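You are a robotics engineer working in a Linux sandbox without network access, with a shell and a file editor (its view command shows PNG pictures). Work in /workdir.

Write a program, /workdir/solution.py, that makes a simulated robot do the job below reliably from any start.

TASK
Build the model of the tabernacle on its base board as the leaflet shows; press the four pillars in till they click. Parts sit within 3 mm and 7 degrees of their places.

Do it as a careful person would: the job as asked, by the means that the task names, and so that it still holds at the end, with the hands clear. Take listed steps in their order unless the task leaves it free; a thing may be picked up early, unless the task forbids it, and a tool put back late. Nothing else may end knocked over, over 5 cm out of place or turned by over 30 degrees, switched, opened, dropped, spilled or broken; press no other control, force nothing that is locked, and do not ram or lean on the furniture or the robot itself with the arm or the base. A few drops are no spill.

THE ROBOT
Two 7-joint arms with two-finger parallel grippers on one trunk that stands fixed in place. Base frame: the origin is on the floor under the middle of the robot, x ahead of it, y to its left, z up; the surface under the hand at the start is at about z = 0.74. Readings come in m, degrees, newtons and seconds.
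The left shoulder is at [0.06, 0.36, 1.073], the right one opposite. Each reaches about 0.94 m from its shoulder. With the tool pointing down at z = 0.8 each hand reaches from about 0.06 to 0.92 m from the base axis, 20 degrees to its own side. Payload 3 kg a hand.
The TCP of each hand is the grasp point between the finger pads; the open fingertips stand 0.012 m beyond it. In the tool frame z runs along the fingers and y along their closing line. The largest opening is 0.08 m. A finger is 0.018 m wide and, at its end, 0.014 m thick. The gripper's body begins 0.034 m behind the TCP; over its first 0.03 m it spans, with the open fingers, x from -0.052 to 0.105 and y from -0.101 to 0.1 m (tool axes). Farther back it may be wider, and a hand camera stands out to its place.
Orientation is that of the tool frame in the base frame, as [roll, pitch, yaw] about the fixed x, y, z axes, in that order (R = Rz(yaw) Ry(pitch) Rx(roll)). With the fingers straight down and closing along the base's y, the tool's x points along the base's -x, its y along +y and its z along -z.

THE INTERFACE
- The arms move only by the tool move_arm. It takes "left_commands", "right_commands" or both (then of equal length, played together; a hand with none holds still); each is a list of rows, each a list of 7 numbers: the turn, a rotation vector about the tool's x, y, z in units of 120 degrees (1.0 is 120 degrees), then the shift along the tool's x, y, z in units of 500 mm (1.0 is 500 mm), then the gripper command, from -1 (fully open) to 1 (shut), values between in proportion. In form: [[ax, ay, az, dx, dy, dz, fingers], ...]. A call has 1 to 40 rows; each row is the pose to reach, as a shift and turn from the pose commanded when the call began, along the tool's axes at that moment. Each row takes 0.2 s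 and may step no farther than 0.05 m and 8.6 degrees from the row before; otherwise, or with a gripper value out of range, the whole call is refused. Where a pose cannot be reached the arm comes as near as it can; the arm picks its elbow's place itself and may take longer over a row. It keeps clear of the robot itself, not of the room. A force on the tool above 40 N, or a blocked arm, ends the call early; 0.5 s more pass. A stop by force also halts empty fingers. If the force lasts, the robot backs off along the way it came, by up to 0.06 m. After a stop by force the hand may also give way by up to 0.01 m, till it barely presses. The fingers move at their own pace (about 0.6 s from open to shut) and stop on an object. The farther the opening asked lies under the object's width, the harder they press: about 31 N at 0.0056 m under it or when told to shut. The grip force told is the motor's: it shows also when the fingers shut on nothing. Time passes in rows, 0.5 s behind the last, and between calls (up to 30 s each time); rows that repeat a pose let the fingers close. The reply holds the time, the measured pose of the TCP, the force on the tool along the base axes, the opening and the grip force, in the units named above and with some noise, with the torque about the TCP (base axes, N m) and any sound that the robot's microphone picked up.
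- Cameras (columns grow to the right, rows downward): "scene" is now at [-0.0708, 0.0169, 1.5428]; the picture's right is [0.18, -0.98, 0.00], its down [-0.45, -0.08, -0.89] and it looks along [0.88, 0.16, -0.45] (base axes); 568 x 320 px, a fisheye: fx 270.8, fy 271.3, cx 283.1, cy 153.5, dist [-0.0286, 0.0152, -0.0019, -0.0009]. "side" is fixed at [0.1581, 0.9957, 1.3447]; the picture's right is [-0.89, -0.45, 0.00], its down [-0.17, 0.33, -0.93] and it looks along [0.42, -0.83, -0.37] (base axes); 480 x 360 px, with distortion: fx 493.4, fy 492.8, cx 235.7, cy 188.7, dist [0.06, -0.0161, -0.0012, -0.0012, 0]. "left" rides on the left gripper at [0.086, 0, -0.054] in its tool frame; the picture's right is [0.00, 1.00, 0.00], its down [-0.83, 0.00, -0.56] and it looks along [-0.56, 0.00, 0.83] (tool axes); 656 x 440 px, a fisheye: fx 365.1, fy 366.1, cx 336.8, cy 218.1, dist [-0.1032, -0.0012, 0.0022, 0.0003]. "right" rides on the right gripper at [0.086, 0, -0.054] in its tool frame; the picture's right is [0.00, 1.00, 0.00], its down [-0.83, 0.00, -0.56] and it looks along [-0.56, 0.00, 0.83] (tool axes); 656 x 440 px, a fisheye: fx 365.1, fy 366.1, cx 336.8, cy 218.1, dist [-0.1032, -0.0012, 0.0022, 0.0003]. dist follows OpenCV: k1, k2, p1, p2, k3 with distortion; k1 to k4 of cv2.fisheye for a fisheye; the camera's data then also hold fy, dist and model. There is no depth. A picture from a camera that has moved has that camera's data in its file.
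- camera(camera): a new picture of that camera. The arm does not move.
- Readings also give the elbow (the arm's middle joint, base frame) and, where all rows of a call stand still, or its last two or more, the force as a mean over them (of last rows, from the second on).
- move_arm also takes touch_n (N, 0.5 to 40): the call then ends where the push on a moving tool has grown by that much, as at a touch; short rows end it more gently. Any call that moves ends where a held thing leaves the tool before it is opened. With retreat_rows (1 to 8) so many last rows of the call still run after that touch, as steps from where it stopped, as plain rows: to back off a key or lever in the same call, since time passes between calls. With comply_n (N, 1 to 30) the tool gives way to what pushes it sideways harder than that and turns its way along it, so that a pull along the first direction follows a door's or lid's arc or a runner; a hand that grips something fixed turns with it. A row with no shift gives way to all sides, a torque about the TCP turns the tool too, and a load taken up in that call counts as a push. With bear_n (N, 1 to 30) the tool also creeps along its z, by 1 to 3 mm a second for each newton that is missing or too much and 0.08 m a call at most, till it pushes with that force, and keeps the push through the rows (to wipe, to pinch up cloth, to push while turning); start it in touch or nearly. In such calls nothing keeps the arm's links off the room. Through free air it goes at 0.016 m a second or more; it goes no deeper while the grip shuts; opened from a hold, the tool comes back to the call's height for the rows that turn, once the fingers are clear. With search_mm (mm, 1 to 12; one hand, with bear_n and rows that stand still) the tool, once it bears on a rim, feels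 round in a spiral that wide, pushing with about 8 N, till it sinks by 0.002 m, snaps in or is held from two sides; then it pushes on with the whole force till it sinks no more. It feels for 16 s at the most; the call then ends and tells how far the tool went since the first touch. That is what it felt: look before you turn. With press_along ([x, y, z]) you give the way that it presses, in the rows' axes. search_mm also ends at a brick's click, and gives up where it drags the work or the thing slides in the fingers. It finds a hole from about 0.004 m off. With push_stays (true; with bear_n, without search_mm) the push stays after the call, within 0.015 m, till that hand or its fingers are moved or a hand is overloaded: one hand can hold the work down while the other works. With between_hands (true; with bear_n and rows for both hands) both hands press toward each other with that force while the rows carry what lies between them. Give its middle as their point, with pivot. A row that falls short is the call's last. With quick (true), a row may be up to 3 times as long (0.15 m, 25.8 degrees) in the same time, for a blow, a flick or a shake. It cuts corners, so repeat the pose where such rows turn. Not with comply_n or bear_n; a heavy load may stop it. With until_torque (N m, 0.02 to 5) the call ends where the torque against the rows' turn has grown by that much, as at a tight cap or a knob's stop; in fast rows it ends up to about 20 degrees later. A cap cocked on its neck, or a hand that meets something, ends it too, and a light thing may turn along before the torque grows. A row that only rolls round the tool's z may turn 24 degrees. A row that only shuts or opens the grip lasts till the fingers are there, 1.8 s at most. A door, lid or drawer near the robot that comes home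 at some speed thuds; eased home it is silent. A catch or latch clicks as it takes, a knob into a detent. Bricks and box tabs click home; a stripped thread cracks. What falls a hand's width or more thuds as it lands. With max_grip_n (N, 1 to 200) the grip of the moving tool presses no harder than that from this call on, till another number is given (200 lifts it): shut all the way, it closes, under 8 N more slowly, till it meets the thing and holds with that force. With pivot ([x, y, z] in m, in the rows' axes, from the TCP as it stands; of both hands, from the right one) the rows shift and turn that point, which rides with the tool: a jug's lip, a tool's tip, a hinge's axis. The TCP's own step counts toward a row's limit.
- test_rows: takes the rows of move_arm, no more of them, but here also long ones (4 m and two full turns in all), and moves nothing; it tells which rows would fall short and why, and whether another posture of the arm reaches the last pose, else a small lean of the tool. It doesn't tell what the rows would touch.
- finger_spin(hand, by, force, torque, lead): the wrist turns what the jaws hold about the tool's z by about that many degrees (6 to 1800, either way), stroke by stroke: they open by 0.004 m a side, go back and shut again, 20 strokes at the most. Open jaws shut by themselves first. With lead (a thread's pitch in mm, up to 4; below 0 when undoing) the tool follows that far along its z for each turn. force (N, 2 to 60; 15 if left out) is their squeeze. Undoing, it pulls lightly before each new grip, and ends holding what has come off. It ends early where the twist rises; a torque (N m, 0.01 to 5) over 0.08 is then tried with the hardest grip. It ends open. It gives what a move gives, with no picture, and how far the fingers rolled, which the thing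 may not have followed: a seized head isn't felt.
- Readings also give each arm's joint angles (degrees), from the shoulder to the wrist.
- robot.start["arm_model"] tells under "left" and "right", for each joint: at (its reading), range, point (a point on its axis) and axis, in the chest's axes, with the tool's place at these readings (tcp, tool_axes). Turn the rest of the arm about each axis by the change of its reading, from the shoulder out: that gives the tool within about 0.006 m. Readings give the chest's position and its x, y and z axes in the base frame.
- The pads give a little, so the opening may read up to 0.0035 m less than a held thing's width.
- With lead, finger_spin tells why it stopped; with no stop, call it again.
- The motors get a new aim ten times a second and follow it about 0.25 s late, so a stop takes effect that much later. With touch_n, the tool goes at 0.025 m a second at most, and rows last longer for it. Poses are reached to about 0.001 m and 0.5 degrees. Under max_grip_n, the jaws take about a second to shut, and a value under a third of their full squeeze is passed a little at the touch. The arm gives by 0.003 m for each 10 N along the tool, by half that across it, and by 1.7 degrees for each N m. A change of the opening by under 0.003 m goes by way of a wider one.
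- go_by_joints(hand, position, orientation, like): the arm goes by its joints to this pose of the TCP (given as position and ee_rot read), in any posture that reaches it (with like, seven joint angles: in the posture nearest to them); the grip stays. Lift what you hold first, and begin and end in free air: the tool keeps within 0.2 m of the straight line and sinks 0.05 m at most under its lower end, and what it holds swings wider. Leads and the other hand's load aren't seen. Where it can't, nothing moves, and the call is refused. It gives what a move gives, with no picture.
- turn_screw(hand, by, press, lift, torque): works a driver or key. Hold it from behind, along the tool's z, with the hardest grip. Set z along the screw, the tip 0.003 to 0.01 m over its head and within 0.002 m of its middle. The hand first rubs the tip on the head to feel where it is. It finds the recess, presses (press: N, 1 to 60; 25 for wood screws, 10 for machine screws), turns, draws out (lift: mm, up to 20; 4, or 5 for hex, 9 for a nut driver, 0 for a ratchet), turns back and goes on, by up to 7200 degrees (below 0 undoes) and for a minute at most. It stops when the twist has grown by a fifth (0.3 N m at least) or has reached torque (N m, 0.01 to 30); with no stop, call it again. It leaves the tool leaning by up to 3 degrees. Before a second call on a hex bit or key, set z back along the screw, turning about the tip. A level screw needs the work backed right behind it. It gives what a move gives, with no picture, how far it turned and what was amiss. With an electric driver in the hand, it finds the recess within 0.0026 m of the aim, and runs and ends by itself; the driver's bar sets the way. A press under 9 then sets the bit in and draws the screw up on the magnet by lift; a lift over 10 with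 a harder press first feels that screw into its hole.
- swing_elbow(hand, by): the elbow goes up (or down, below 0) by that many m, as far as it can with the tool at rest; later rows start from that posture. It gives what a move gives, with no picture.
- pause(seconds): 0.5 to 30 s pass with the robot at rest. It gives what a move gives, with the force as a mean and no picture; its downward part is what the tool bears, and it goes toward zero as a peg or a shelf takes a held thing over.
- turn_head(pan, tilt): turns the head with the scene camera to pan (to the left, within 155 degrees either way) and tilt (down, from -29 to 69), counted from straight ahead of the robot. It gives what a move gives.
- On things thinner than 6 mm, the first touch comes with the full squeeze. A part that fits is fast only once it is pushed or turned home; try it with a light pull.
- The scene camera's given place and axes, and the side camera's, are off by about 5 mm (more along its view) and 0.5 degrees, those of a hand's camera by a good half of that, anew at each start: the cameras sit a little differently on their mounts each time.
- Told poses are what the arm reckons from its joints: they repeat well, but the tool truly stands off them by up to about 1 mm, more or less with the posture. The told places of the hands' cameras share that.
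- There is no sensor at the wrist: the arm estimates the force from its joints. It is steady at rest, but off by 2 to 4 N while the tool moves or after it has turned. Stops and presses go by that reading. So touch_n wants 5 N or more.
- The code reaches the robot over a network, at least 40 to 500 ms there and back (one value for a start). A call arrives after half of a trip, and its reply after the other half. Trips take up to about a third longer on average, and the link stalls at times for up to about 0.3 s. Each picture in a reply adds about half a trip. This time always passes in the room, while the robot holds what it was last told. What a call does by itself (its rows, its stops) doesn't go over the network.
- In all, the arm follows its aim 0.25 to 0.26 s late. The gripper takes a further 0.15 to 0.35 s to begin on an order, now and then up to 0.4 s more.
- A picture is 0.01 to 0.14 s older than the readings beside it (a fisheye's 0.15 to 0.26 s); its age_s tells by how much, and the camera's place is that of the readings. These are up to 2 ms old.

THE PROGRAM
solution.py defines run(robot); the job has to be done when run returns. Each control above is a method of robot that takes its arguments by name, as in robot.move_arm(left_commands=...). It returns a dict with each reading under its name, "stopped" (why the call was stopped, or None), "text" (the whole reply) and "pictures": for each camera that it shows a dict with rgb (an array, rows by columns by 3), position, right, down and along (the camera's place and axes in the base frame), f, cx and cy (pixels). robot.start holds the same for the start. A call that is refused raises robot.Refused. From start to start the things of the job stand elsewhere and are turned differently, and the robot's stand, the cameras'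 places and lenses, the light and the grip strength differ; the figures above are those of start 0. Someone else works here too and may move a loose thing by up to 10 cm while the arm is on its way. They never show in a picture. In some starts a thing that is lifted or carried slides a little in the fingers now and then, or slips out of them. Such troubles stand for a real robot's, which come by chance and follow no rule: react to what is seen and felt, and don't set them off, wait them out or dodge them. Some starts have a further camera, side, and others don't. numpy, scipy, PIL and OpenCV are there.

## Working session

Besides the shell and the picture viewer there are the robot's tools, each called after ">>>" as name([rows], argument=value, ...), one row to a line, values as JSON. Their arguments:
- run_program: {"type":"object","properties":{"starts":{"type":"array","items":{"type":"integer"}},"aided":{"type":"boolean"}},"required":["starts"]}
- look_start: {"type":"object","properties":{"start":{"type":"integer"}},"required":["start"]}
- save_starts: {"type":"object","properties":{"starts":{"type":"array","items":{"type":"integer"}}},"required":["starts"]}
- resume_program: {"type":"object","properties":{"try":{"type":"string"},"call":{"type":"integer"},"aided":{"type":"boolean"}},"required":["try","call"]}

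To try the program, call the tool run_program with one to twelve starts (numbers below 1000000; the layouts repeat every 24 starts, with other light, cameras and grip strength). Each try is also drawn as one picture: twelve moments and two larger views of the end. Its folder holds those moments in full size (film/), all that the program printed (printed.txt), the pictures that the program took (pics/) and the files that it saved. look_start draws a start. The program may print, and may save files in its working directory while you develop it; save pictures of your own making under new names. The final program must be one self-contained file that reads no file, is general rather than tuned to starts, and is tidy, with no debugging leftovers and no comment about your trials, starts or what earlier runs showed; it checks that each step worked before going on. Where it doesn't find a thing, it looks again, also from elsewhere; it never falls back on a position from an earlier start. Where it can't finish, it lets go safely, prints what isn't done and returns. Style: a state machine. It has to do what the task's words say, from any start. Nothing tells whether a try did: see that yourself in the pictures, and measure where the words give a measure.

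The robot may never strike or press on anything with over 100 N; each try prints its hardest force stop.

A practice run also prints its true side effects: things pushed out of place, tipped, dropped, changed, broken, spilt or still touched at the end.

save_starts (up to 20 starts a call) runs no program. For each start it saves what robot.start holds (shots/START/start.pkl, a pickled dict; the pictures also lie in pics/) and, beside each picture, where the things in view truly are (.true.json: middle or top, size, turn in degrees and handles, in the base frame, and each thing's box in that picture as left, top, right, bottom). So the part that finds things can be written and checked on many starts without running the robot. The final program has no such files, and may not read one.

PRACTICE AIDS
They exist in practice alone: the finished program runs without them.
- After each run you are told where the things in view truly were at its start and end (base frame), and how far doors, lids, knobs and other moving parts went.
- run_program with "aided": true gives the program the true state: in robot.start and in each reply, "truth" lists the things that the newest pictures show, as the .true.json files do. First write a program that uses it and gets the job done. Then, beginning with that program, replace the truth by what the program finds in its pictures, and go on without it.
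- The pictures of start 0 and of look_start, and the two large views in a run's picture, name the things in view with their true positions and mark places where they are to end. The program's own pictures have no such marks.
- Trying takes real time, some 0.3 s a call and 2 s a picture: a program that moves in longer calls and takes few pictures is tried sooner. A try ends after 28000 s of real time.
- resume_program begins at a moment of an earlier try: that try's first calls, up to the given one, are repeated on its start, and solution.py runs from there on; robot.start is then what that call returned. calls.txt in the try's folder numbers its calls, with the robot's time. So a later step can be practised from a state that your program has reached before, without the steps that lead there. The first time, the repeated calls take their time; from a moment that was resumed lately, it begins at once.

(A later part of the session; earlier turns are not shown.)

```bash
cd /workdir; cat src/g_planner.py; cat dev/build.py; cat dev/x_drag.py; cat dev/drop.py
```

```text
# ---------------------------------------------------------------- choosing grips and ways

RELEASE = 8 * MM


@functools.lru_cache(maxsize=None)
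def grips_of(kind, rough):
    """The tool's poses in a kind's frame whose pads hold it and that otherwise keep off it, with their widths and their costs.

    Rough grips do for fetching it out of a corner or setting it upright, not for fitting it in.
    """
    grips = [(spot_on(*point, direction - 90), width * MM, 0.0) for point, direction, width in kind.grips]
    for point, direction, slope in kind.rough if rough else ():
        centre = spot_on(*point, direction - 90) @ turn('x', slope)
        near = [solid.corners for solid in kind.shape.solids
                if slope == 90 or solid.corners[:, 2].min() - 20 * MM < centre[2, 3] < solid.corners[:, 2].max() + 6 * MM]
        width = np.ptp(apply(inverse(centre), np.concatenate(near))[:, 1])
        grips.append((centre, np.ceil(width / (2 * MM) - 0.01) * 2 * MM, 4.0 + abs(slope) % 90 / 6))
    rows = []
    for centre, width, cost in grips:
        orbit = np.array([centre @ turn('y', tilt) @ DOWN @ turn('z', flip) @ shift(z=-PAD_POINT)
                          for tilt in np.arange(0, 360, 5) for flip in (0, 180)])
        free = HAND.clearance(orbit, kind.boxes) > 3 * MM
        free &= finger_boxes(width + RELEASE).clearance(orbit, kind.boxes) > 0.3 * MM
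        for pose in orbit[free]:
            x, y, z = apply(inverse(pose), kind.shape.points).T
            proud = np.abs(y[(np.abs(x) < 10 * MM) & (z > -8 * MM) & (z < FINGERTIP + 1.2 * MM)]) - width / 2
            if not np.any((proud > 0.8 * MM) & (proud < RELEASE)):
                rows.append((pose, width, cost))
    return tuple(np.array(column) for column in zip(*rows))


def crowding(clearance, least, ample):
    """A cost that grows as a clearance (in m) falls from ample to least (in mm), and is endless below that."""
    return np.where(clearance < least * MM, np.inf, ((ample - clearance / MM) / (ample - least)).clip(0) ** 2)


def hand_cost(tools, gaps, obstacles):
    """How cramped the hand is at each pose, with the fingers at each gap."""
    rows = np.c_[tools.reshape(-1, 16), gaps].round(5)
    _, first, back = np.unique(rows, axis=0, return_index=True, return_inverse=True)
    tools, gaps = tools[first], gaps[first]
    cost = 3 * crowding(HAND.clearance(tools, obstacles), 3, 16)
    for gap in np.unique(gaps[np.isfinite(cost)]):
        some = np.isfinite(cost) & (gaps == gap)
        cost[some] += 1.5 * crowding(finger_boxes(gap).clearance(tools[some], obstacles), 0.4, 6)
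    return cost[back.ravel()]


def entry_cost(tools, widths, obstacles):
    """How cramped the hand is round a thing at each pose with the best opening of the fingers, and that opening."""
    costs, best = np.full(len(tools), np.inf), np.zeros(len(tools))
    for spare, extra in ((22, 0), (14, 0.3), (8, 1), (5, 1.6), (2.6, 2.4)):
        some, openings = np.flatnonzero(costs > extra), np.minimum(widths + spare * MM, WIDEST)
        cost = hand_cost(tools[some], openings[some], obstacles) + extra if len(some) else costs[some]
        better = cost < costs[some]
        costs[some[better]], best[some[better]] = cost[better], openings[some[better]]
    return costs, best


def reach_cost(arm, tools):
    """How awkward each pose is for the arm."""
    slant = np.degrees(np.arccos(np.clip(-tools[..., 2, 2], -1, 1)))
    wound = (np.abs(arm.kinematics.roll(tools)) - 135).clip(0)
    return (2 * crowding(0.719 - arm.kinematics.stretch(tools), 9, 50) + np.where(slant > 80, np.inf, (slant / 30) ** 2)
            + (wound / 25) ** 2)


class Goal:
    """Where a thing is to go: a spot so deep in a host or else on the table, and the seat that it fills there, if any."""

    def __init__(self, spot, host=None, depth=0.0, seat=None):
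        self.spot, self.host, self.depth, self.seat = spot, host, depth, seat

    @property
    def pose(self):
        return self.host.pose @ self.spot if self.host else self.spot

    def holds(self, pose):
        """Whether a thing at this pose stands in the host at this goal; in the rack, anywhere along the groove."""
        along, across, up = np.abs(apply(inverse(self.pose), pose[:3, 3]))
        return lean_of(pose) < 12 and up < 0.6 * self.depth and max(across, along * (0.1 if self.host.kind is RACK else 1)) < 4 * MM


class Move:
    """How an arm brings a thing to a goal: the tool's pose in the thing's frame, the width there and the opening before.

    If the move slides, the thing stays in its stand and serves as a handle to slide that stand over the table.
    """

    def __init__(self, arm, thing, goal, grip, width, opening, cost):
        self.arm, self.thing, self.goal, self.grip, self.width, self.opening = arm, thing, goal, grip, width, opening
        self.cost, self.slides, self.way = cost, False, (goal.pose - thing.pose)[:3, 3]


def cheapest(moves):
    return min(filter(None, moves), key=lambda move: move.cost, default=None)


def plan_move(arms, thing, goals, obstacles, later_obstacles=None, rough=False):
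    """The best way for one of the arms to bring the thing from where it is to one of the goals, or None."""
    later_obstacles = later_obstacles or obstacles
    grips, widths, extras = grips_of(thing.kind, rough)
    extras = extras + sum(3.0 * (np.abs(grips - grip).max((1, 2)) < 0.2) for grip in thing.failed_grips)
    if thing.fallen:
        picks = thing.pose @ grips
        lowest = picks[:, 2] @ (0, 0, FINGERTIP, 1) - 9 * MM * np.abs(picks[:, 2, 0]) - (widths / 2 + 0.018) * np.abs(picks[:, 2, 1])
        floor = apply(thing.pose, thing.kind.shape.corners)[:, 2].min()
        rise = (floor + 1.2 * MM - lowest).clip(0)
        picks[:, 2, 3] += rise
        some = (rise < 6 * MM + 9 * MM * np.abs(picks[:, 2, 0])) & (picks[:, 2, 2] < 0)
        grips, widths, extras = inverse(thing.pose) @ picks[some], widths[some], extras[some]
    picks, places = thing.pose @ grips, np.array([goal.pose for goal in goals])[:, None] @ grips
    if thing.kind in PUSHED:
        extras = np.where((picks - thing.pose)[:, :3, 3] @ (goals[0].pose - thing.pose)[:3, 3] > 0, np.inf, extras)
    costs = np.array([reach_cost(arm, picks) + reach_cost(arm, places) for arm in arms]) + extras
    some = np.isfinite(costs).any((0, 1))
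    if not some.any():
        return None
    entries, openings = np.full((2, len(grips)), np.inf)
    entries[some], openings[some] = entry_cost(picks[some], widths[some], obstacles)
    costs += entries
    some = np.isfinite(costs).any(0)
    if not some.any():
        return None
    costs[:, some] += hand_cost(places[some], np.broadcast_to(widths + RELEASE, some.shape)[some], later_obstacles)
    costs += [0.3 * ((arm.kinematics.roll(picks) - arm.kinematics.roll(places)) / 180) ** 2 for arm in arms]
    known = {}

    def reachable(arm, tool, boxes):
        key = (arm, tool.round(4).tobytes())
        if key not in known:
            known[key] = arm.kinematics.posture(tool, boxes) is not None
        return known[key]

    for index in np.argsort(costs, axis=None):
        side, goal, grip = np.unravel_index(index, costs.shape)
        if np.isinf(costs.flat[index]) or len(known) > 60:
            return None
        if reachable(arms[side], places[goal, grip], later_obstacles) and reachable(arms[side], picks[grip], obstacles):
            return Move(arms[side], thing, goals[goal], grips[grip], widths[grip], openings[grip], costs.flat[index])
    return None


class Planner:
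    """Chooses the next move toward filling a seat: the part's own, or one that first brings it near or makes room."""

    EASY, EXTRA, HOPELESS = 4.5, 2.5, 40.0

    def __init__(self, scene, arms):
        self.scene, self.arms = scene, arms

    def plan(self, thing, goals, rough=False):
        return plan_move(self.arms, thing, goals, self.scene.obstacles(self.scene.riders(thing)), rough=rough)

    def fingertip_on(self, thing, way=(0, 0, 0)):
        """The best move that puts the end of one finger on the top of a thing and takes it along the way, or None."""
        corners = apply(thing.pose, thing.kind.shape.corners)
        top = corners[corners[:, 2] > corners[:, 2].max() - 1.5 * MM].mean(0)
        turns = np.array([turn('z', yaw) @ turn('y', slant) @ DOWN @ turn('z', spin) for slant in (0, 7, 15, 30, 40, 50, 60)
                          for yaw in range(0, 360, 15) for spin in range(0, 360, 30 if slant else 360)])
        tools, gaps = np.tile(turns, (2, 1, 1)), np.repeat([0, WIDEST], len(turns))
        ends = np.array(rectangle(0, 7, 18, 14, FINGERTIP / MM)) * MM + np.outer(gaps, (0, 0.5, 0))[:, None]
        ends = np.einsum('nij,nkj->nki', tools[:, :3, :3], ends)
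        weights = np.exp(-ends[..., 2:] / (4 * MM))
        tools[:, :3, 3] = top - (ends * weights).sum(1) / weights.sum(1)
        later, obstacles = shift(*way) @ tools, self.scene.obstacles([thing])
        costs = np.array([reach_cost(arm, tools) + reach_cost(arm, later) for arm in self.arms]) + 20 * gaps
        costs[:, (gaps > 0) & (tools[:, 2, 1] > -0.2)] = np.inf
        some = np.isfinite(costs).any(0)
        costs[:, some] += sum(hand_cost(poses[some], gaps[some], obstacles) for poses in (tools, later)) if some.any() else 0
        for index in np.argsort(costs, axis=None)[:min(30, np.isfinite(costs).sum())]:
            arm, k = self.arms[index // len(tools)], index % len(tools)
            if all(arm.kinematics.posture(poses[k], obstacles) is not None for poses in (tools, later)):
                return Move(arm, thing, Goal(shift(*way) @ thing.pose), inverse(thing.pose) @ tools[k], 0, gaps[k], costs.flat[index])
        return None

    def drag(self, thing):
        """A move that drags a part out of a tight place: to where it can be gripped, or else to where it has more room."""
        scene, centre = self.scene, thing.body.centre
        others = sum((other.boxes for other in scene.present([thing])), scene.room)
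        longest = np.linalg.svd(apply(thing.pose, thing.kind.shape.corners)[:, :2] - centre[:2], False)[2][0]
        moves = []
        for yaw, length in itertools.product(range(0, 360, 45), (0.025, 0.05)):
            way = apply(turn('z', yaw), np.r_[length * longest, 0])
            room = thing.boxes.clearance(np.array([shift(*part * way + 3 * MM * UP) for part in np.linspace(0, 1, 8)]), others)
            move = room.min() > min(0, room[0] - MM) and scene.inside(centre + way, 0.03) and self.fingertip_on(thing, way)
            if move:
                around = thing.boxes.clearance(shift(*way + 0.015 * UP), others)[0]
                move.cost += 80 * np.linalg.norm((centre + way)[:2] - (0.5, -0.15)) + 60 * length - 100 * around
                moves.append(move)
        moves.sort(key=lambda move: move.cost)
        for move in moves[:8]:
            with scene.supposing(thing, move.goal.pose):
                if any(self.set_upright(thing, stops) for stops in range(3)):
                    return move
        return moves[0] if moves else None

    def draw_near(self, kind):
        """The first move for sliding the board or the rack toward the robot, if that gains much."""
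        stand = self.scene.one(kind)
        poses = [pose for pose in self.berths(stand, 0.05) if stand.pose[0, 3] - pose[0, 3] > 0.015]
        return next(filter(None, (self.slide(stand, pose) for pose in poses)), None)

    def push_home(self):
        """The first move for pushing back the leaflet, once no part waits beside it, or the rack, once the model is built."""
        scene = self.scene
        waiting = [thing.pose[:2, 3] for thing in scene.present() if thing.kind not in LOADS and not thing.seat]
        for kind, along in ((LEAFLET, (0, 1, 0)), (RACK, (1, 0, 0))):
            stand = scene.one(kind)
            way = apply(inverse(stand.pose), stand.home[:3, 3]) * along
            if np.linalg.norm(way) > 0.02 and not (self.beside_leaflet(waiting, way[1]) if kind is LEAFLET else waiting):
                move = self.slide(stand, stand.pose @ shift(*way))
                if move:
                    return move
        return None

    def pick_up(self):
        """The first move of the shortest way to set a fallen part upright again."""
        return next(filter(None, (self.set_upright(thing, stops) for stops in range(3) for thing in self.scene.fallen())), None)

    def make_room(self):
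        """The first move of a change round a fallen part after which that can be set upright."""
        for thing in self.scene.fallen():
            for other, pose, first in self.rearrangements([thing]):
                with self.scene.supposing(other, pose):
                    if any(self.set_upright(thing, stops) for stops in range(3)):
                        return first
        return None

    def set_upright(self, thing, stops):
        """The first move for setting a part upright, if it is laid down so many times on the way to be gripped anew."""
        if not stops:
            return self.clear_away(thing)
        firsts = filter(None, (self.plan(thing, goals, True) for goals in self.lying_places(thing)))
        for first in sorted(firsts, key=lambda move: move.cost)[:8 // stops]:
            with self.scene.supposing(thing, first.goal.pose):
                if self.set_upright(thing, stops - 1):
                    return first
        return None

    def lying_places(self, thing):
        """For each way in which the thing can lie on the table or stand on end in the rack, the goals that turn it there."""
        kind = thing.kind
        rests = [shift(*-apply(rest, kind.shape.centre)[:2]) @ rest for rest in rests_of(kind)
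                 if 45 < lean_of(rest) < 135 and apply(rest, kind.shape.centre)[2] < 0.025]
        others, places = sum((other.boxes for other in self.scene.present([thing])), Boxes.of([])), []
        for spot, rest in itertools.product(self.free_spots(thing), rests):
            poses = np.array([upright(*spot, self.scene.top, yaw) @ rest for yaw in range(0, 360, 45)])
            places.append([Goal(same) for pose in poses[kind.boxes.clearance(poses, others) > 6 * MM] for same in kind.alike(pose)])
        places += [[Goal(goal.spot @ end, goal.host, goal.depth) for goal in goals for end in ON_END]
                   for goals in self.stand_places(thing) if kind is LONG_WALL]
        return filter(None, places)

    def beside_leaflet(self, places, side):
        """Whether one of the places is beside the leaflet, to its left or, with a side below zero, to its right."""
        foot = self.scene.one(LEAFLET).pose[:2, 3]
        return any(x > foot[0] - 0.06 and (y - foot[1]) * side > 0 for x, y in places)

    def next_move(self, seat):
        cost, move = self.difficulty(seat)
        if cost > self.EASY + self.EXTRA:
            for thing, pose, first in self.rearrangements(self.scene.waiting(seat.kind)):
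                if first.cost < cost:
                    with self.scene.supposing(thing, pose):
< truncated lines 268-308 >
...ing):
        scene, kind = self.scene, thing.kind
        if kind in FURNITURE:
            return []
        stand, depth = (scene.one(HOLDER), 17.5 * MM) if kind is PILLAR else (scene.one(RACK), 8 * MM)
        taken = [other.pose for other in scene.riders(stand) if other is not thing and other is not stand]
        return [[Goal(turned, stand, depth) for turned in kind.alike(spot)] for load, spot in LOADS[stand.kind]
                if (load in WALLS) == (kind in WALLS) and all(apart(stand.pose @ spot, pose)[0] > 0.015 for pose in taken)]

    def refuge(self, move):
        """The goal where the thing in the hand is best put away as it is held, or None."""
        goals, obstacles = sum(self.resting_places(move.thing), []), self.scene.obstacles()
        if not goals:
            return None
        tools = np.array([goal.pose @ move.grip for goal in goals])
        costs = reach_cost(move.arm, tools) + hand_cost(tools, np.full(len(tools), move.width + RELEASE), obstacles)
        return next((goals[index] for index in np.argsort(costs)[:np.isfinite(costs).sum()]
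                     if move.arm.kinematics.posture(tools[index], obstacles) is not None), None)

    def detour(self, thing, goals):
        """A move that sets the thing down where it can be gripped anew, at the cost of both moves."""
        moves = []
        for place in self.resting_places(thing):
            first = self.plan(thing, place, True)
            if first:
                with self.scene.supposing(thing, first.goal.pose):
                    second = self.plan(thing, goals)
                if second:
                    first.cost += second.cost + self.EXTRA * (1 + thing.detours)
                    moves.append(first)
        return cheapest(moves)

    def rearrangements(self, parts):
        """Changes that may make room for the parts, each as a thing, its new pose and the first move toward that."""
        scene, places = self.scene, [part.body.centre[:2] for part in parts]
        for thing in scene.present(parts):
            loose = thing.kind not in LOADS and not thing.seat and (not thing.host or parts[0].fallen)
            if loose and min(np.linalg.norm(thing.pose[:2, 3] - places, axis=1)) < (0.06 if thing.host else 0.13):
                move = self.clear_away(thing)
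                if move:
                    yield thing, move.goal.pose, move
        for stand in map(scene.one, LOADS):
            for pose in self.berths(stand, 0.01):
                if stand.kind is not LEAFLET or self.beside_leaflet(places, (stand.pose - pose)[1, 3]):
                    move = self.slide(stand, pose)
                    if move:
                        yield stand, pose, move

    def clear_away(self, thing, lane=None):
        move = cheapest(self.plan(thing, place, True) for place in self.resting_places(thing, lane))
        if move:
            move.cost = 0.3 * move.cost + self.EXTRA * (1 + thing.detours)
        return move

    def berths(self, stand, rim):
        """Poses to which a stand may slide; the panels stay as far as the rim from the table's front.

        The board and the holder stay near their homes. The rack and the leaflet are pushed back later.
        """
        place = stand.pose[:3, 3]
        if stand.kind is RACK:
            foremost = min([thing.pose[0, 3] for thing in self.scene.riders(stand)[1:]] + [place[0] + 0.01])
            most = (foremost - self.scene.low[0] - rim) / stand.pose[0, 0]
            ways = np.r_[np.arange(-most, -0.015, 0.04), np.arange(0.06, self.scene.low[0] + 0.37 - place[0], 0.06)]
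            aims = [stand.pose @ shift(way) for way in ways]
        elif stand.kind is LEAFLET:
            aims = [stand.pose @ shift(y=side * way) for side in SIGNS for way in (0.045, 0.08, 0.12)]
        elif stand.kind is BOARD:
            aims = [shift(*stand.home[:2, 3] + (-0.042, 0) - place[:2]) @ stand.pose]
        else:
            ways = [apply(turn('z', yaw), unit((thing.pose[:3, 3] - place) * (1, 1, 0)))
                    for thing in self.scene.riders(stand) if thing is not stand for yaw in (-15, 15)]
            aims = [shift(*0.042 * way) @ stand.pose for way in ways]
            aims = [aim for aim in aims if apart(aim, stand.home)[0] < 0.044]
        fixed = [thing for thing in self.scene.present(self.scene.riders(stand)) if thing.host or thing.kind not in FURNITURE]
        poses = []
        for aim in aims:
            lane = self.lane(stand, aim)
            room = [boxes.clearance(np.eye(4), sum((thing.boxes for thing in fixed), Boxes.of([])))[0] for boxes in lane]
            clear = np.cumprod((np.array(room) > min(0.004, room[0] - 0.5 * MM))).sum() - 1
            pose = shift(*(aim[:3, 3] - place) * clear / (len(lane) - 1)) @ stand.pose
            if self.scene.inside(pose[:3, 3], 0.035) and all(apart(pose, other)[0] > 0.012 for other in poses + [stand.pose]):
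                poses.append(pose)
        return poses

    def lane(self, stand, pose):
        """The boxes of a stand and its load at each step of a straight slide to the pose."""
        boxes, way = sum((thing.boxes for thing in self.scene.riders(stand)), Boxes.of([])), pose[:3, 3] - stand.pose[:3, 3]
        return [boxes.at(shift(*part * way)) for part in np.linspace(0, 1, 15)]

    def slide(self, stand, pose):
        """The first move for sliding a stand to the pose: the slide itself, or taking a small part out of its lane."""
        scene, way = self.scene, pose[:3, 3] - stand.pose[:3, 3]
        lane = sum(self.lane(stand, pose)[1:], Boxes.of([]))
        loose = [thing for thing in scene.present() if thing.kind in FURNITURE and not thing.host]
        clearing = [self.clear_away(thing, lane) for thing in loose if thing.boxes.clearance(np.eye(4), lane)[0] < 0.004]
        if not all(clearing):
            return None
        gone, moves = [move.thing for move in clearing], []
        for handle in self.handles(stand, way):
            with scene.supposing(stand, pose):
                goal, later = Goal(handle.pose), scene.obstacles([handle] + gone)
            move = plan_move(self.arms, handle, [goal], scene.obstacles([handle] + gone), later)
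            if move:
                tools = [shift(*part * way) @ handle.pose @ move.grip for part in np.linspace(0, 1, 12)]
                hand = HAND + finger_boxes(move.opening)
                if hand.clearance(tools, scene.obstacles(scene.riders(stand) + gone)).min() > 2 * MM:
                    move.slides, move.cost = True, 0.3 * move.cost + self.EXTRA + 3 * np.linalg.norm(way)
                    moves.append(move)
        if not moves:
            return None
        first = clearing[0] if clearing else cheapest(moves)
        first.cost = cheapest(moves).cost + sum(move.cost for move in clearing)
        return first

    def handles(self, stand, way):
        """By what a stand can be slid this way without turning much."""
        loads = [thing for thing in self.scene.riders(stand) if thing is not stand]
        if stand.kind is HOLDER:
            return [thing for thing in loads if unit((thing.pose - stand.pose)[:2, 3]) @ unit(way[:2]) > 0.9]
        if stand.kind is RACK and loads:
            return sorted(loads, key=lambda thing: thing.pose[0, 3])[:2]
        return [stand]


def plan_way(arm, target, obstacles, load=None):
    """The lowest clear way to the target, as the poses and postures between which the joints turn evenly, or None.

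    The load is the boxes of what the hand holds, in the tool's frame. Near its ends the way may be as narrow as they are.
    """
    kinematics, hand = arm.kinematics, HAND + finger_boxes(max(arm.gap, arm.opening))
    hand = hand + load if load else hand
    end = kinematics.posture(target, obstacles, arm.joints)
    if end is None:
        return None
    ends = np.array([arm.pose, target])
    room = hand.clearance(ends, obstacles) - 1.5 * MM

    def stop_near(pose, joints):
        found = kinematics.solve(pose, joints[None], any_roll=True)
        return (kinematics.forward(found)[0][0], found[0]) if len(found) else None

    def connect(a, b, splits=2):
        """The stops after a that lead to b; a stretch that strays from the straight line is split."""
        joints = a[1] + np.linspace(0, 1, 7 + 2 * int(np.abs(b[1] - a[1]).max() / 0.08))[:, None] * (b[1] - a[1])
        tools = kinematics.forward(joints)[0]
        strays = tools[:, :3, 3] - np.linspace(tools[0, :3, 3], tools[-1, :3, 3], len(tools))
        if np.linalg.norm(strays, axis=1).max() > 0.05 or np.abs(strays[:, 2]).max() > 0.02:
            half = len(tools) // 2
            middle = splits and stop_near(shift(*-strays[half]) @ tools[half], joints[half])
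            first = middle and connect(a, middle, splits - 1)
            second = first and connect(middle, b, splits - 1)
            return first + second if second else None
        needed = (room + 0.08 * np.linalg.norm(tools[:, None, :2, 3] - ends[:, :2, 3], axis=2)).min(1).clip(None, 0.012)
        clear = np.all(hand.clearance(tools, obstacles) > needed) and kinematics.clearance(joints, obstacles).min() > 0.008
        return [b] if clear else None

    for rise, inset in sorted(itertools.product((0, 0.025, 0.05, 0.08, 0.12, 0.17, 0.23), (0, 0.06, 0.14)), key=sum):
        height, branches = ends[:, 2, 3].min() + rise, [[(arm.pose, arm.joints)], [(target, end)]]
        for branch in branches:
            pose = branch[0][0]
            raised = shift(z=max(0, height - pose[2, 3])) @ pose
            for via in (raised, shift(*inset * unit(np.array([0.5, -0.15, pose[2, 3]]) - pose[:3, 3])) @ raised):
                if branch[-1] and apart(via, branch[-1][0])[0] > 5 * MM:
                    branch.append(stop_near(via, branch[-1][1]))
        stops, way = branches[0] + branches[1][::-1], []
        for a, b in zip(stops, stops[1:]):
            stretch = a and b and connect(a, b)
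            if not stretch:
                break
            way += stretch
        else:
            return way
    return None
# build.py [dev [run call [experiment.py]]]
import os,sys,glob,pickle,base64
src=''.join(open(f).read() for f in sorted(glob.glob('/workdir/src/*.py')))
if len(sys.argv)>1:
    res=None
    if len(sys.argv)>3:
        d=pickle.load(open('/workdir/runs/'+sys.argv[2]+'/dump.pkl','rb'))['ckpt']; c=max(k for k in d if k<=int(sys.argv[3]))
        res=(c,base64.b64encode(pickle.dumps(d[c])).decode()); print('resume at call',c)
    src+='\nRESUME=%r\n'%(res,)+open('/workdir/dev/wrap.py').read()
    if os.environ.get('DROP'): src+='\nDROP=%s\n'%os.environ['DROP']+open('/workdir/dev/drop.py').read()
    if len(sys.argv)>4: src+='\n'+open(sys.argv[4]).read()+'\nBuilder.run=experiment\n'
open('/workdir/solution.py','w').write(src); compile(src,'s','exec')
def experiment(b):
    t=b.scene.fallen()[0]; rack=b.scene.one(RACK); way=-0.025*rack.pose[:3,0]
    def truth(tag): print(tag,[(x['name'],x['centre'],x['yaw']) for x in _TRUTH[0] if 'long' in x['name'] and x['centre'][2]<0.77])
    for mode in ('plain','bear'):
        point=t.body.centre+2.3*MM*UP
        arm,tool=b.planner.fingertip_over(point+4*MM*UP)
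        print(arm.side,six_of(tool))
        b.travel(arm,shift(z=0.05)@tool); arm.open(0.0); b._state='x'; arm.look(); truth('before')
        arm.move(tool,0.05); arm.step(shift(z=-10*MM)@arm.pose,0.008,touch_n=6); print(arm.stopped,arm.force,(arm.pose-tool)[:3,3]*1e3)
        arm.read(arm.robot.pause(seconds=0.5)); print('rest',arm.force)
        if mode=='plain': arm.step(shift(*way)@arm.pose,0.015)
        else: arm.step(shift(*way)@arm.pose,0.015,bear_n=4,press_along=(arm.pose[:3,:3].T@-UP).tolist())
        print(arm.stopped,arm.force,(arm.pose-tool)[:3,3]*1e3)
        arm.move(shift(z=0.05)@arm.pose); v=arm.look(); truth('after'); t.pose=shift(*way)@t.pose; print(b.scene.refine([v],t,9),t.body.centre)
# ======== practice hook: let things go on purpose. DROP=dict(steps=(..), p=chance, rise=share of drops during the rise)
_carry=Builder.carry; _RNG=[]; _DONE=set()
def _dcarry(s):
    m=s.move; arm=m.arm
    if not _RNG: _RNG.append(np.random.default_rng(int(abs(s.scene.low[0]*1e3+m.goal.pose[0,3]*1e6))+DROP.get('seed',0)))
    rng=_RNG[0]
    if m.goal.seat and id(m.thing) not in _DONE and m.goal.seat.step in DROP.get('on',DROP['steps']):
        _DONE.add(id(m.thing))
        if rng.random()<DROP['p']:
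            top=s.hover(arm.pose,s.load()); f=rng.uniform(0.15,1)
            if rng.random()<DROP['rise']:
                P=shift(*rng.normal(size=2)*DROP.get('jit',0)*MM,f*max(0.03,(top-arm.pose)[2,3]))@arm.pose; mode='rise'
            else:
                arm.move(top,0.06); way=plan_way(arm,s.hover(s.aim(),s.load()),s.scene.obstacles(),s.load()) or []
                J=[arm.joints]+[j for _,j in way]; f=rng.uniform(0,0.7); k=f*(len(J)-1); i=int(k); mode='way'
                for pose,j in way[:i]:
                    if max(np.divide(apart(arm.pose,pose),(2*MM,1)))>1: arm.swing(pose,j)
                j=J[i]+(k-i)*(J[min(i+1,len(J)-1)]-J[i]); P=arm.kinematics.forward(j[None])[0][0]
                if max(np.divide(apart(arm.pose,P),(2*MM,1)))>1: arm.swing(P,j)
            arm.move(P,0.06); log('DROPPING',m.thing.kind.name,mode,'%.2f'%f,'at',(arm.pose@s.held)[:3,3]*1e3); print('[%d] drop %s %s'%(_CALLS[0],m.thing.kind.name,mode),end='; ')
            arm.open(arm.width+3.5*MM); raise Dropped
    return _carry(s)
Builder.carry=_dcarry
_init=Builder.__init__
def _dinit(s,r):
    _init(s,r); s._all=s.seats; s.preparations={k:v for k,v in s.preparations.items() if k in DROP['steps']}; s._skip=[x for x in s.seats if x.step not in DROP['steps']]
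Builder.__init__=_dinit
_open=Builder.open_seats
Builder.open_seats=lambda s:[x for x in _open(s) if x not in s._skip]
_sb2=Builder.setback
def _dsb(s,what,state):
    r=_sb2(s,what,state); s.setbacks=min(s.setbacks,20) if _CALLS[0]<2200 else 99
    if state is State.FINISH and s.open_seats():
        lost=[t for t in s.scene.things if t.pose is None]
        kind=lost[0].kind if lost else next((t.kind for t in s.scene.present() if t.kind not in LOADS and t.fallen and any(x.kind is t.kind for x in s.open_seats())),s.open_seats()[0].kind)
        for t in lost: s.scene.things.remove(t)
        s.scene.unknown=Boxes.of([])
        s._skip+=[x for x in s.open_seats() if x.kind is kind][-1:]+[x for x in s.open_seats() if x.host is kind or (kind is PILLAR and x.step==6)]
        print('  SKIP',kind.name); return State.CHOOSE
    return r
Builder.setback=_dsb
_rec=Scene.recognise
def _drec(s,views,thing,near,goals):
    t0=time.process_time(); _rec(s,views,thing,near,goals)
    tr=[(t['name'],t.get('centre')) for t in (_TRUTH[0] or []) if t.get('centre') and np.linalg.norm(np.array(t['centre'][:2])-near[:2])<0.08]
    log('RECOGNISED',thing.kind.name,None if thing.pose is None else (thing.body.centre*1e3,'lean %.0f'%lean_of(thing.pose),thing.host and thing.host.kind.name),'%.0fs'%(time.process_time()-t0),tr)
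Scene.recognise=_drec
```

```bash
cd /workdir; export OMP_NUM_THREADS=1 OPENBLAS_NUM_THREADS=1; python3 dev/build.py; time python3 dev/dry.py "[0,5,14]" 2>&1 | tail -30
```

```text
 0  r0/0 (ark r0/6) [RACK -123,2] (foot l35/9) r0/0 r0/3 r0/0 r0/2 r0/0 r5/3 r0/0 (lid r25/5) l5/1 [BOARD -42,-0] r5/0 r0/0 r0/0 r0/0 l10/1 r0/1 l0/1 l0/1 l0/0 l20/4 l0/0 [RACK 123,-2] 62s
 5  r0/0 [RACK 180,-9] r5/2 r0/0 r5/0 r0/0 r20/1 [HOLDER 37,19] (grate r25/5) r0/1 r10/4 (lid r0/7) r5/0 [BOARD -42,0] r5/0 r0/0 r0/0 r0/0 [RACK -167,8] r0/1 r0/1 r0/1 l0/1 r5/1 [RACK -115,6] r0/1 r0/0 [RACK 102,-5] 78s
14  [LEAF 0,63] (altar r25/8) r0/0 r0/1 r0/0 r0/0 r5/0 (lamp r5/7) r0/0 r0/1 r0/0 r5/2 [BOARD -42,-0] r5/0 r0/0 r5/0 r0/0 [RACK -110,8] [LEAF -0,-63] r5/1 r0/1 l0/1 l0/1 l5/1 [RACK -115,8] r10/2 r5/0 [RACK 225,-17] 75s
real	3m36.384s
user	3m18.890s
sys	0m16.951s
```

```bash
cd /workdir; cat dev/wrap.py; python3 dev/lg.py 034_start134 100 140 2>&1 | tail -30
```

```text
# ======== dev wrapper ========
import pickle, time, traceback, io, sys
np.set_printoptions(precision=1, suppress=True, linewidth=200)
_LOG=open('log.txt','w'); _SHOTS=[]; _B=[]; _CALLS=[0]; _T=[0]; _TRUTH=[None]
_KINDS={k.name:k for k in (BOARD,RACK,HOLDER,LEAFLET,PILLAR)+FURNITURE+WALLS+CURTAINS}
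def log(*a): print(*a,file=_LOG,flush=True)
def _snap_scene(b):
    sc=b.scene; T=sc.things
    return dict(low=sc.low,high=sc.high,room=(sc.room.frames,sc.room.halves),things=[(t.kind.name,t.pose,T.index(t.host) if t.host else None,b.seats.index(t.seat) if t.seat else None,t.home,t.detours) for t in T],
        mounts=[a.mount for a in b.arms],bal=[list(a.balances) for a in b.arms],prep=list(b.preparations),held=b.held,open=[a.opening for a in b.arms],
        move=b.move and dict(thing=T.index(b.move.thing),grip=b.move.grip,goal=b.move.goal.pose,side=b.move.arm.side))
class _Robot:
    def __init__(s,r): s._r=r; s.start=r.start; s.Refused=r.Refused
    def __getattr__(s,name):
        f=getattr(s._r,name)
        def g(**kw):
            _CALLS[0]+=1
            try: rep=f(**kw)
            except s.Refused as e: log('   REFUSED',name,e); raise
            _T[0]=rep.get('t',_T[0])
            if name=='camera':
                _TRUTH[0]=rep.get('truth'); b=_B[0]; a=[a for a in b.arms if a.side==kw['camera']][0]
                _SHOTS.append(dict(call=_CALLS[0],side=a.side,pic=rep['pictures'][a.side],p=a.pose[:3,3],R=a.pose[:3,:3],gap=a.gap,truth=rep.get('truth'),state=_snap_scene(b),tag=b._state))
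                log('   pic',len(_SHOTS)-1,'call',_CALLS[0])
            heard=[l for l in rep.get('text','').splitlines() if l.startswith('heard')]
            if rep.get('stopped') or heard: log('   call',_CALLS[0],name,'stopped:',(rep.get('stopped') or '')[:90],*heard)
            return rep
        return g
_Fit=Fit
class Fit(_Fit):
    def __init__(s,views,body,others,spread,reach,frame=None):
        _Fit.__init__(s,views,body,others,spread,reach,frame)
        name=[k for k,v in _KINDS.items() if v.shape is body.shape]
        log('   fit',name[0] if name else '?','hand' if frame is not None else '','r%.0f q%.2f'%(reach,s.quality),s.six[:3]*1e3,s.six[3:6],'n%d'%sum(o.worth.sum() for o in s.outlines))
_locate=locate
def locate(*a):
    m=_locate(*a); log('   locate share %.2f'%m.share); return m
_bp=by_planks
def by_planks(view,wall,*a):
    r=_bp(view,wall,*a); d=six_of(inverse(wall.pose)@r); log('   planks x %.1f z %.1f tilt %.1f'%(d[0]*1e3,d[2]*1e3,d[4]) if r is not wall.pose else '   planks none'); return r
_cal=calibrate
def calibrate(*a):
    r=_cal(*a); log('   calibrate',len(a[0]),six_of(r[0])*[1e3,1e3,1e3,1,1,1],'z %.1f q %.2f'%(r[1][2,3]*1e3,r[2])); return r
_feel=Arm.feel
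def _f(s,*a,**k):
    r=_feel(s,*a,**k); b=_B[0]
    if b.held is not None: log('   feel ->',(s.pose@b.held-b.move.goal.pose)[:3,3]*1e3,'F',s.force,'gap %.1f'%(s.gap*1e3))
    return r
Arm.feel=_f
_shut=Arm.shut
def _s(s,l,w):
    r=_shut(s,l,w); log('   shut %.1f for %.1f'%(s.gap*1e3,w*1e3)); return r
Arm.shut=_s
_step=Arm.step
def _st(s,target,*a,**k):
    d0=six_of(inverse(target)@s.pose); r=_step(s,target,*a,**k); d=six_of(inverse(target)@s.pose)
    if r and not k: _STEPS.append((_CALLS[0],d0,d))
    return r
Arm.step=_st; _STEPS=[]
_CKPT={}
def _wrap(name):
    f=getattr(Builder,name)
    def g(s):
        s._state=name; t0=time.process_time()
        if name=='choose': _CKPT[_CALLS[0]]=_snap_scene(s)
        m=s.move
        log('%s call %d t %.0f'%(name.upper(),_CALLS[0],_T[0]))
        r=f(s)
        if name=='choose' and s.move:
            m=s.move; T=m.thing.pose@m.grip
            log('  => %s %s %s cost %.1f slant %.0f open %.0f/%.0f at %s to %s (%.0fs)'%(m.arm.side,m.thing.kind.name,'SLIDE' if m.slides else 'seat' if m.goal.seat else 'ASIDE',m.cost,np.degrees(np.arccos(min(1,-T[2,2]))),m.width*1e3,m.opening*1e3,m.thing.pose[:3,3]*1e3,m.goal.pose[:3,3]*1e3,time.process_time()-t0))
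        return r
    setattr(Builder,name,g)
for _st in State: _wrap(_st.value)
_setback=Builder.setback
def _sb(s,what,state): log('SETBACK',what); print('[%d]'%_CALLS[0],end=' '); return _setback(s,what,state)
Builder.setback=_sb
def _restore(b,d):
    sc=b.scene; sc.low,sc.high=d['low'],d['high']; sc.room=Boxes(*d['room']); sc.unknown=Boxes.of([])
    c=np.round(sc.room.frames[0,:3,3]*1e3,3); h=sc.room.halves[0]*1e3
    sc.table=Body(Shape(block(c[0],c[1],2*h[0],2*h[1],c[2]-h[2],c[2]+h[2],'table'),1.0),np.eye(4))
    sc.things[:]=[Thing(_KINDS[t[0]],t[1]) for t in d['things']]
    for t,(k,p,h,s,home,det) in zip(sc.things,d['things']):
        t.host=None if h is None else sc.things[h]; t.home=home; t.detours=det
    for t,(k,p,h,s,home,det) in zip(sc.things,d['things']):
        if s is not None: t.place=min((Goal(b.seats[s].spot@turn('z',y),t.host,b.seats[s].depth,b.seats[s]) for y in np.arange(0,360,360/t.kind.turns)),key=lambda g:apart(g.pose,t.pose)[1])
    for a,m,bal,o in zip(b.arms,d['mounts'],d['bal'],d['open']): a.mount,a.balances,a.opening=m,bal,o
    b.sounds+=['snap']*sum(t.seat is not None for t in sc.all(PILLAR))
    b.preparations={k:v for k,v in b.preparations.items() if k in d['prep']}
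def run(robot):
    b=Builder(_Robot(robot)); _B.append(b); t0=time.time()
    if RESUME:
        import base64
        _CALLS[0]=RESUME[0]; _restore(b,pickle.loads(base64.b64decode(RESUME[1]))); b.survey=lambda: State.CHOOSE
    try: b.run()
    except Exception: print(traceback.format_exc()[-1500:]); log(traceback.format_exc())
    finally:
        for s in _SHOTS: s['pic']=dict(s['pic'],rgb=cv2.imencode('.png',np.asarray(s['pic']['rgb']))[1])
        pickle.dump(dict(shots=_SHOTS,ckpt=_CKPT,steps=_STEPS,end=_snap_scene(b)),open('dump.pkl','wb'))
        print('calls %d sim %.0f s real %.0f s open seats %d'%(_CALLS[0],_T[0],time.time()-t0,len(b.open_seats())))

112 right bronze altar ASIDE cost 8.5 slant 25 !!SETBACK the bronze altar is not where it was SEARCH116
123 right laver foot seat cost 0.5 slant 0
```

```bash
cd /workdir; python3 dev/lg.py 034_start134 2>&1 | head -40; cat runs/034_start134/printed.txt | head; python3 dev/lg.py 037_start58 600 760 2>&1 | tail -30
```

```text
87 right leaflet SLIDE cost 3.1 slant 25
112 right bronze altar ASIDE cost 8.5 slant 25 !!SETBACK the bronze altar is not where it was SEARCH116
123 right laver foot seat cost 0.5 slant 0 [0 -0.2 7.2] [0.1 0.3 0.3]
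154 right showbread table seat cost 0.0 slant 0 [-0.4 0 6.6] [0.9 0.6 -0.1]
185 right incense altar seat cost 0.0 slant 0 [0.3 0.3 7.1] [0.4 0.4 -0.1]
216 right ark seat cost 0.2 slant 5 [-0.1 -0.1 7.] [0.1 0.3 2.9] [-0.2 -0.5 2.9] [-0.4 1.1 2.8] [1.8 0.2 4.] [-0.9 0.2 -1.]
277 right lampstand ASIDE cost 6.6 slant 5 [1. 1.1 0.1]
303 right lampstand seat cost 0.0 slant 0 [-0.5 -1.1 7.3] [0.6 0.3 0.4] !!SETBACK no way is found to fit the bronze altar
[116] the bronze altar is not where it was
[332] no way is found to fit the bronze altar
not done: bronze altar, fire grate, laver basin, ark lid, pillar, pillar, pillar, pillar, short wall, long wall, end wall, short wall, long wall, red screen, purple veil
calls 334 sim 716 s real 770 s open seats 15

608 left short wall seat cost 0.3 slant 3 [0.2 0 13.7] [0.3 -0.7 0.3]
645 left long wall seat cost 1.0 slant 5 !!SETBACK the long wall left the hand RECOVER664 SEARCH666 !!SETBACK no way is found to fit the long wall INSPECT683
```

```bash
cd /workdir; DROP="dict(steps=(4,5,6),on=(4,5,6),p=0.0,rise=0.85,seed=1,jit=1.5)" python3 dev/build.py dev 037_start58 683
```

```text
resume at call 683
```

>>> resume_program(try="037_start58", call=683, aided=true)

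```text
start 58: the program ran to its end; ended at 2427 s after 507 calls; force stops 2, the hardest at 40 N; side effects: none; picture: runs/039_start58/film.png
truly, at the start (base frame, m): model base board middle [0.732, -0.178, 0.755], turned -91.0 degrees; model ark middle [0.582, -0.102, 0.752], turned 170.0 degrees; winged ark lid middle [0.592, -0.299, 0.753], turned -156.0 degrees; incense altar middle [0.593, 0.143, 0.757], turned 122.0 degrees; showbread table middle [0.773, -0.421, 0.756], turned 47.0 degrees; seven-branched lampstand middle [0.576, -0.247, 0.764], turned -159.0 degrees; laver foot middle [0.568, -0.172, 0.753], turned -56.0 degrees; laver basin middle [0.836, -0.55, 0.749], turned -78.0 degrees; bronze altar middle [0.817, -0.478, 0.757], turned 92.0 degrees; fire grate middle [0.726, -0.529, 0.754], turned -160.0 degrees; end wall panel middle [0.74, 0.117, 0.783], turned -99.0 degrees; short wall panel middle [0.671, 0.128, 0.783], turned -99.0 degrees; short wall panel middle [0.775, 0.111, 0.783], turned -99.0 degrees; long wall panel middle [0.706, 0.122, 0.783], turned -99.0 degrees; long wall panel middle [0.809, 0.105, 0.783], turned -99.0 degrees; purple veil panel middle [0.844, 0.099, 0.78], turned -99.0 degrees
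truly, at the end (base frame, m): model base board middle [0.691, -0.179, 0.755], turned -92.0 degrees; model ark middle [0.582, -0.102, 0.752], turned 170.0 degrees; winged ark lid middle [0.592, -0.299, 0.753], turned -156.0 degrees; incense altar middle [0.565, -0.422, 0.757], turned 89.0 degrees; showbread table middle [0.773, -0.421, 0.756], turned 47.0 degrees; seven-branched lampstand middle [0.576, -0.247, 0.764], turned -159.0 degrees; laver foot middle [0.568, -0.172, 0.753], turned -56.0 degrees; laver basin middle [0.836, -0.55, 0.749], turned -78.0 degrees; bronze altar middle [0.817, -0.478, 0.757], turned 92.0 degrees; fire grate middle [0.726, -0.529, 0.754], turned -160.0 degrees; end wall panel middle [0.696, -0.015, 0.798], turned 178.0 degrees; short wall panel middle [0.741, -0.055, 0.798], turned -91.0 degrees; short wall panel middle [0.649, -0.052, 0.798], turned -91.0 degrees; long wall panel middle [0.737, -0.168, 0.798], turned -92.0 degrees; long wall panel middle [0.646, -0.166, 0.798], turned -91.0 degrees; purple veil panel middle [0.802, 0.099, 0.781], turned -100.0 degrees
[733] the long wall is not where it was
[819] the long wall does not stand as it was seen
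[988] the pillar does not stand as it was seen
[999] a move ended early: the grip on the pillar is not as it should be
[1132] no way is found to fit the pillar
  SKIP pillar
calls 1190 sim 2426 s real 1020 s open seats 0
```

```bash
cd /workdir; python3 dev/lg.py 039_start58 2>&1 | cut -c1-260 | head -40; grep -n "DRAG\|RECOGNISED" runs/039_start58/log.txt | cut -c1-260 | head -20
```

```text
683 left long wall ASIDE cost 29.3 slant 40 SEARCH692
710 left purple veil SLIDE cost 3.0 slant 6
727 left long wall ASIDE cost 11.1 slant 35 !!SETBACK the long wall is not where it was SEARCH733
753 left long wall ASIDE cost 29.9 slant 15 SEARCH768
788 left long wall ASIDE cost 24.6 slant 7 SEARCH795
815 left long wall ASIDE cost 11.2 slant 31 !!SETBACK the long wall does not stand as it was seen
819 left long wall ASIDE cost 12.1 slant 27 [0 -0.4 10.9] [-0.4 -0.1 8.7] [-0.1 -0.1 8.7] [-0.1 0.3 8.9] [1. -0.6 8.9] [-1. -0.3 8.8] [0.2 0.4 8.5] [0.7 -0.4 -0.3]
918 left long wall ASIDE cost 15.2 slant 55 [0 -0.3 11.4] [0.4 0.1 -0.8]
957 right pillar ASIDE cost 25.0 slant 15 SEARCH968
984 right pillar ASIDE cost 8.7 slant 27 !!SETBACK the pillar does not stand as it was seen
988 right pillar ASIDE cost 8.8 slant 28 <call 999 stopped in row 1 (right hand): the force on the tool passed its limit at 40 N (th> !!SETBACK a move ended early: the grip on the pillar is not as it should be RECOVER999 SEARCH1001
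1017 right pillar ASIDE cost 22.8 slant 0 SEARCH1025
1041 right pillar ASIDE cost 22.5 slant 0 SEARCH1049
1065 right pillar ASIDE cost 21.6 slant 0 SEARCH1072
1087 right pillar ASIDE cost 21.7 slant 0 SEARCH1096
1111 right pillar ASIDE cost 21.4 slant 0 <call 1116 stopped in row 6 (right hand): the force on the tool passed its limit at 40 N (th> SEARCH1117 !!SETBACK no way is found to fit the pillar
1132 left long wall seat cost 0.6 slant 5 [0 0.6 13.2] [0.4 0.2 0.4] INSPECT1173
3:DRAG call 683 t 0
32:RECOGNISED long wall (array([686.9,  93.6, 757.8]), 'lean 90', None) 16s [('long wall panel', [0.686, 0.094, 0.756]), ('purple veil panel', [0.748, 0.115, 0.781])]
88:RECOGNISED long wall (array([746.2,  84. , 757.7]), 'lean 90', None) 18s [('long wall panel', [0.746, 0.084, 0.756]), ('purple veil panel', [0.81, 0.105, 0.78])]
91:DRAG call 753 t 1416
131:RECOGNISED long wall (array([731.3,  68.2, 757.6]), 'lean 91', None) 17s [('long wall panel', [0.731, 0.068, 0.756])]
134:DRAG call 788 t 1506
162:RECOGNISED long wall (array([690.5,  72. , 757.1]), 'lean 91', None) 18s [('end wall panel', [0.696, -0.015, 0.798]), ('long wall panel', [0.69, 0.072, 0.756])]
338:DRAG call 957 t 1806
371:RECOGNISED pillar (array([ 666.7, -387.6,  747.5]), 'lean 88', None) 6s []
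420:RECOGNISED pillar (array([ 667.7, -382.3,  746.9]), 'lean 89', None) 7s []
423:DRAG call 1017 t 1949
452:RECOGNISED pillar (array([ 662.1, -380.8,  747.1]), 'lean 88', None) 7s []
455:DRAG call 1041 t 2022
486:RECOGNISED pillar (array([ 656.6, -374.7,  747.1]), 'lean 88', None) 6s []
489:DRAG call 1065 t 2098
529:RECOGNISED pillar (array([ 654.9, -373.7,  747.2]), 'lean 88', None) 6s []
532:DRAG call 1087 t 2168
561:RECOGNISED pillar (array([ 650.3, -374.6,  747.3]), 'lean 88', None) 6s []
564:DRAG call 1111 t 2242
599:RECOGNISED pillar (array([ 650.1, -374.3,  747.2]), 'lean 88', None) 6s []
```

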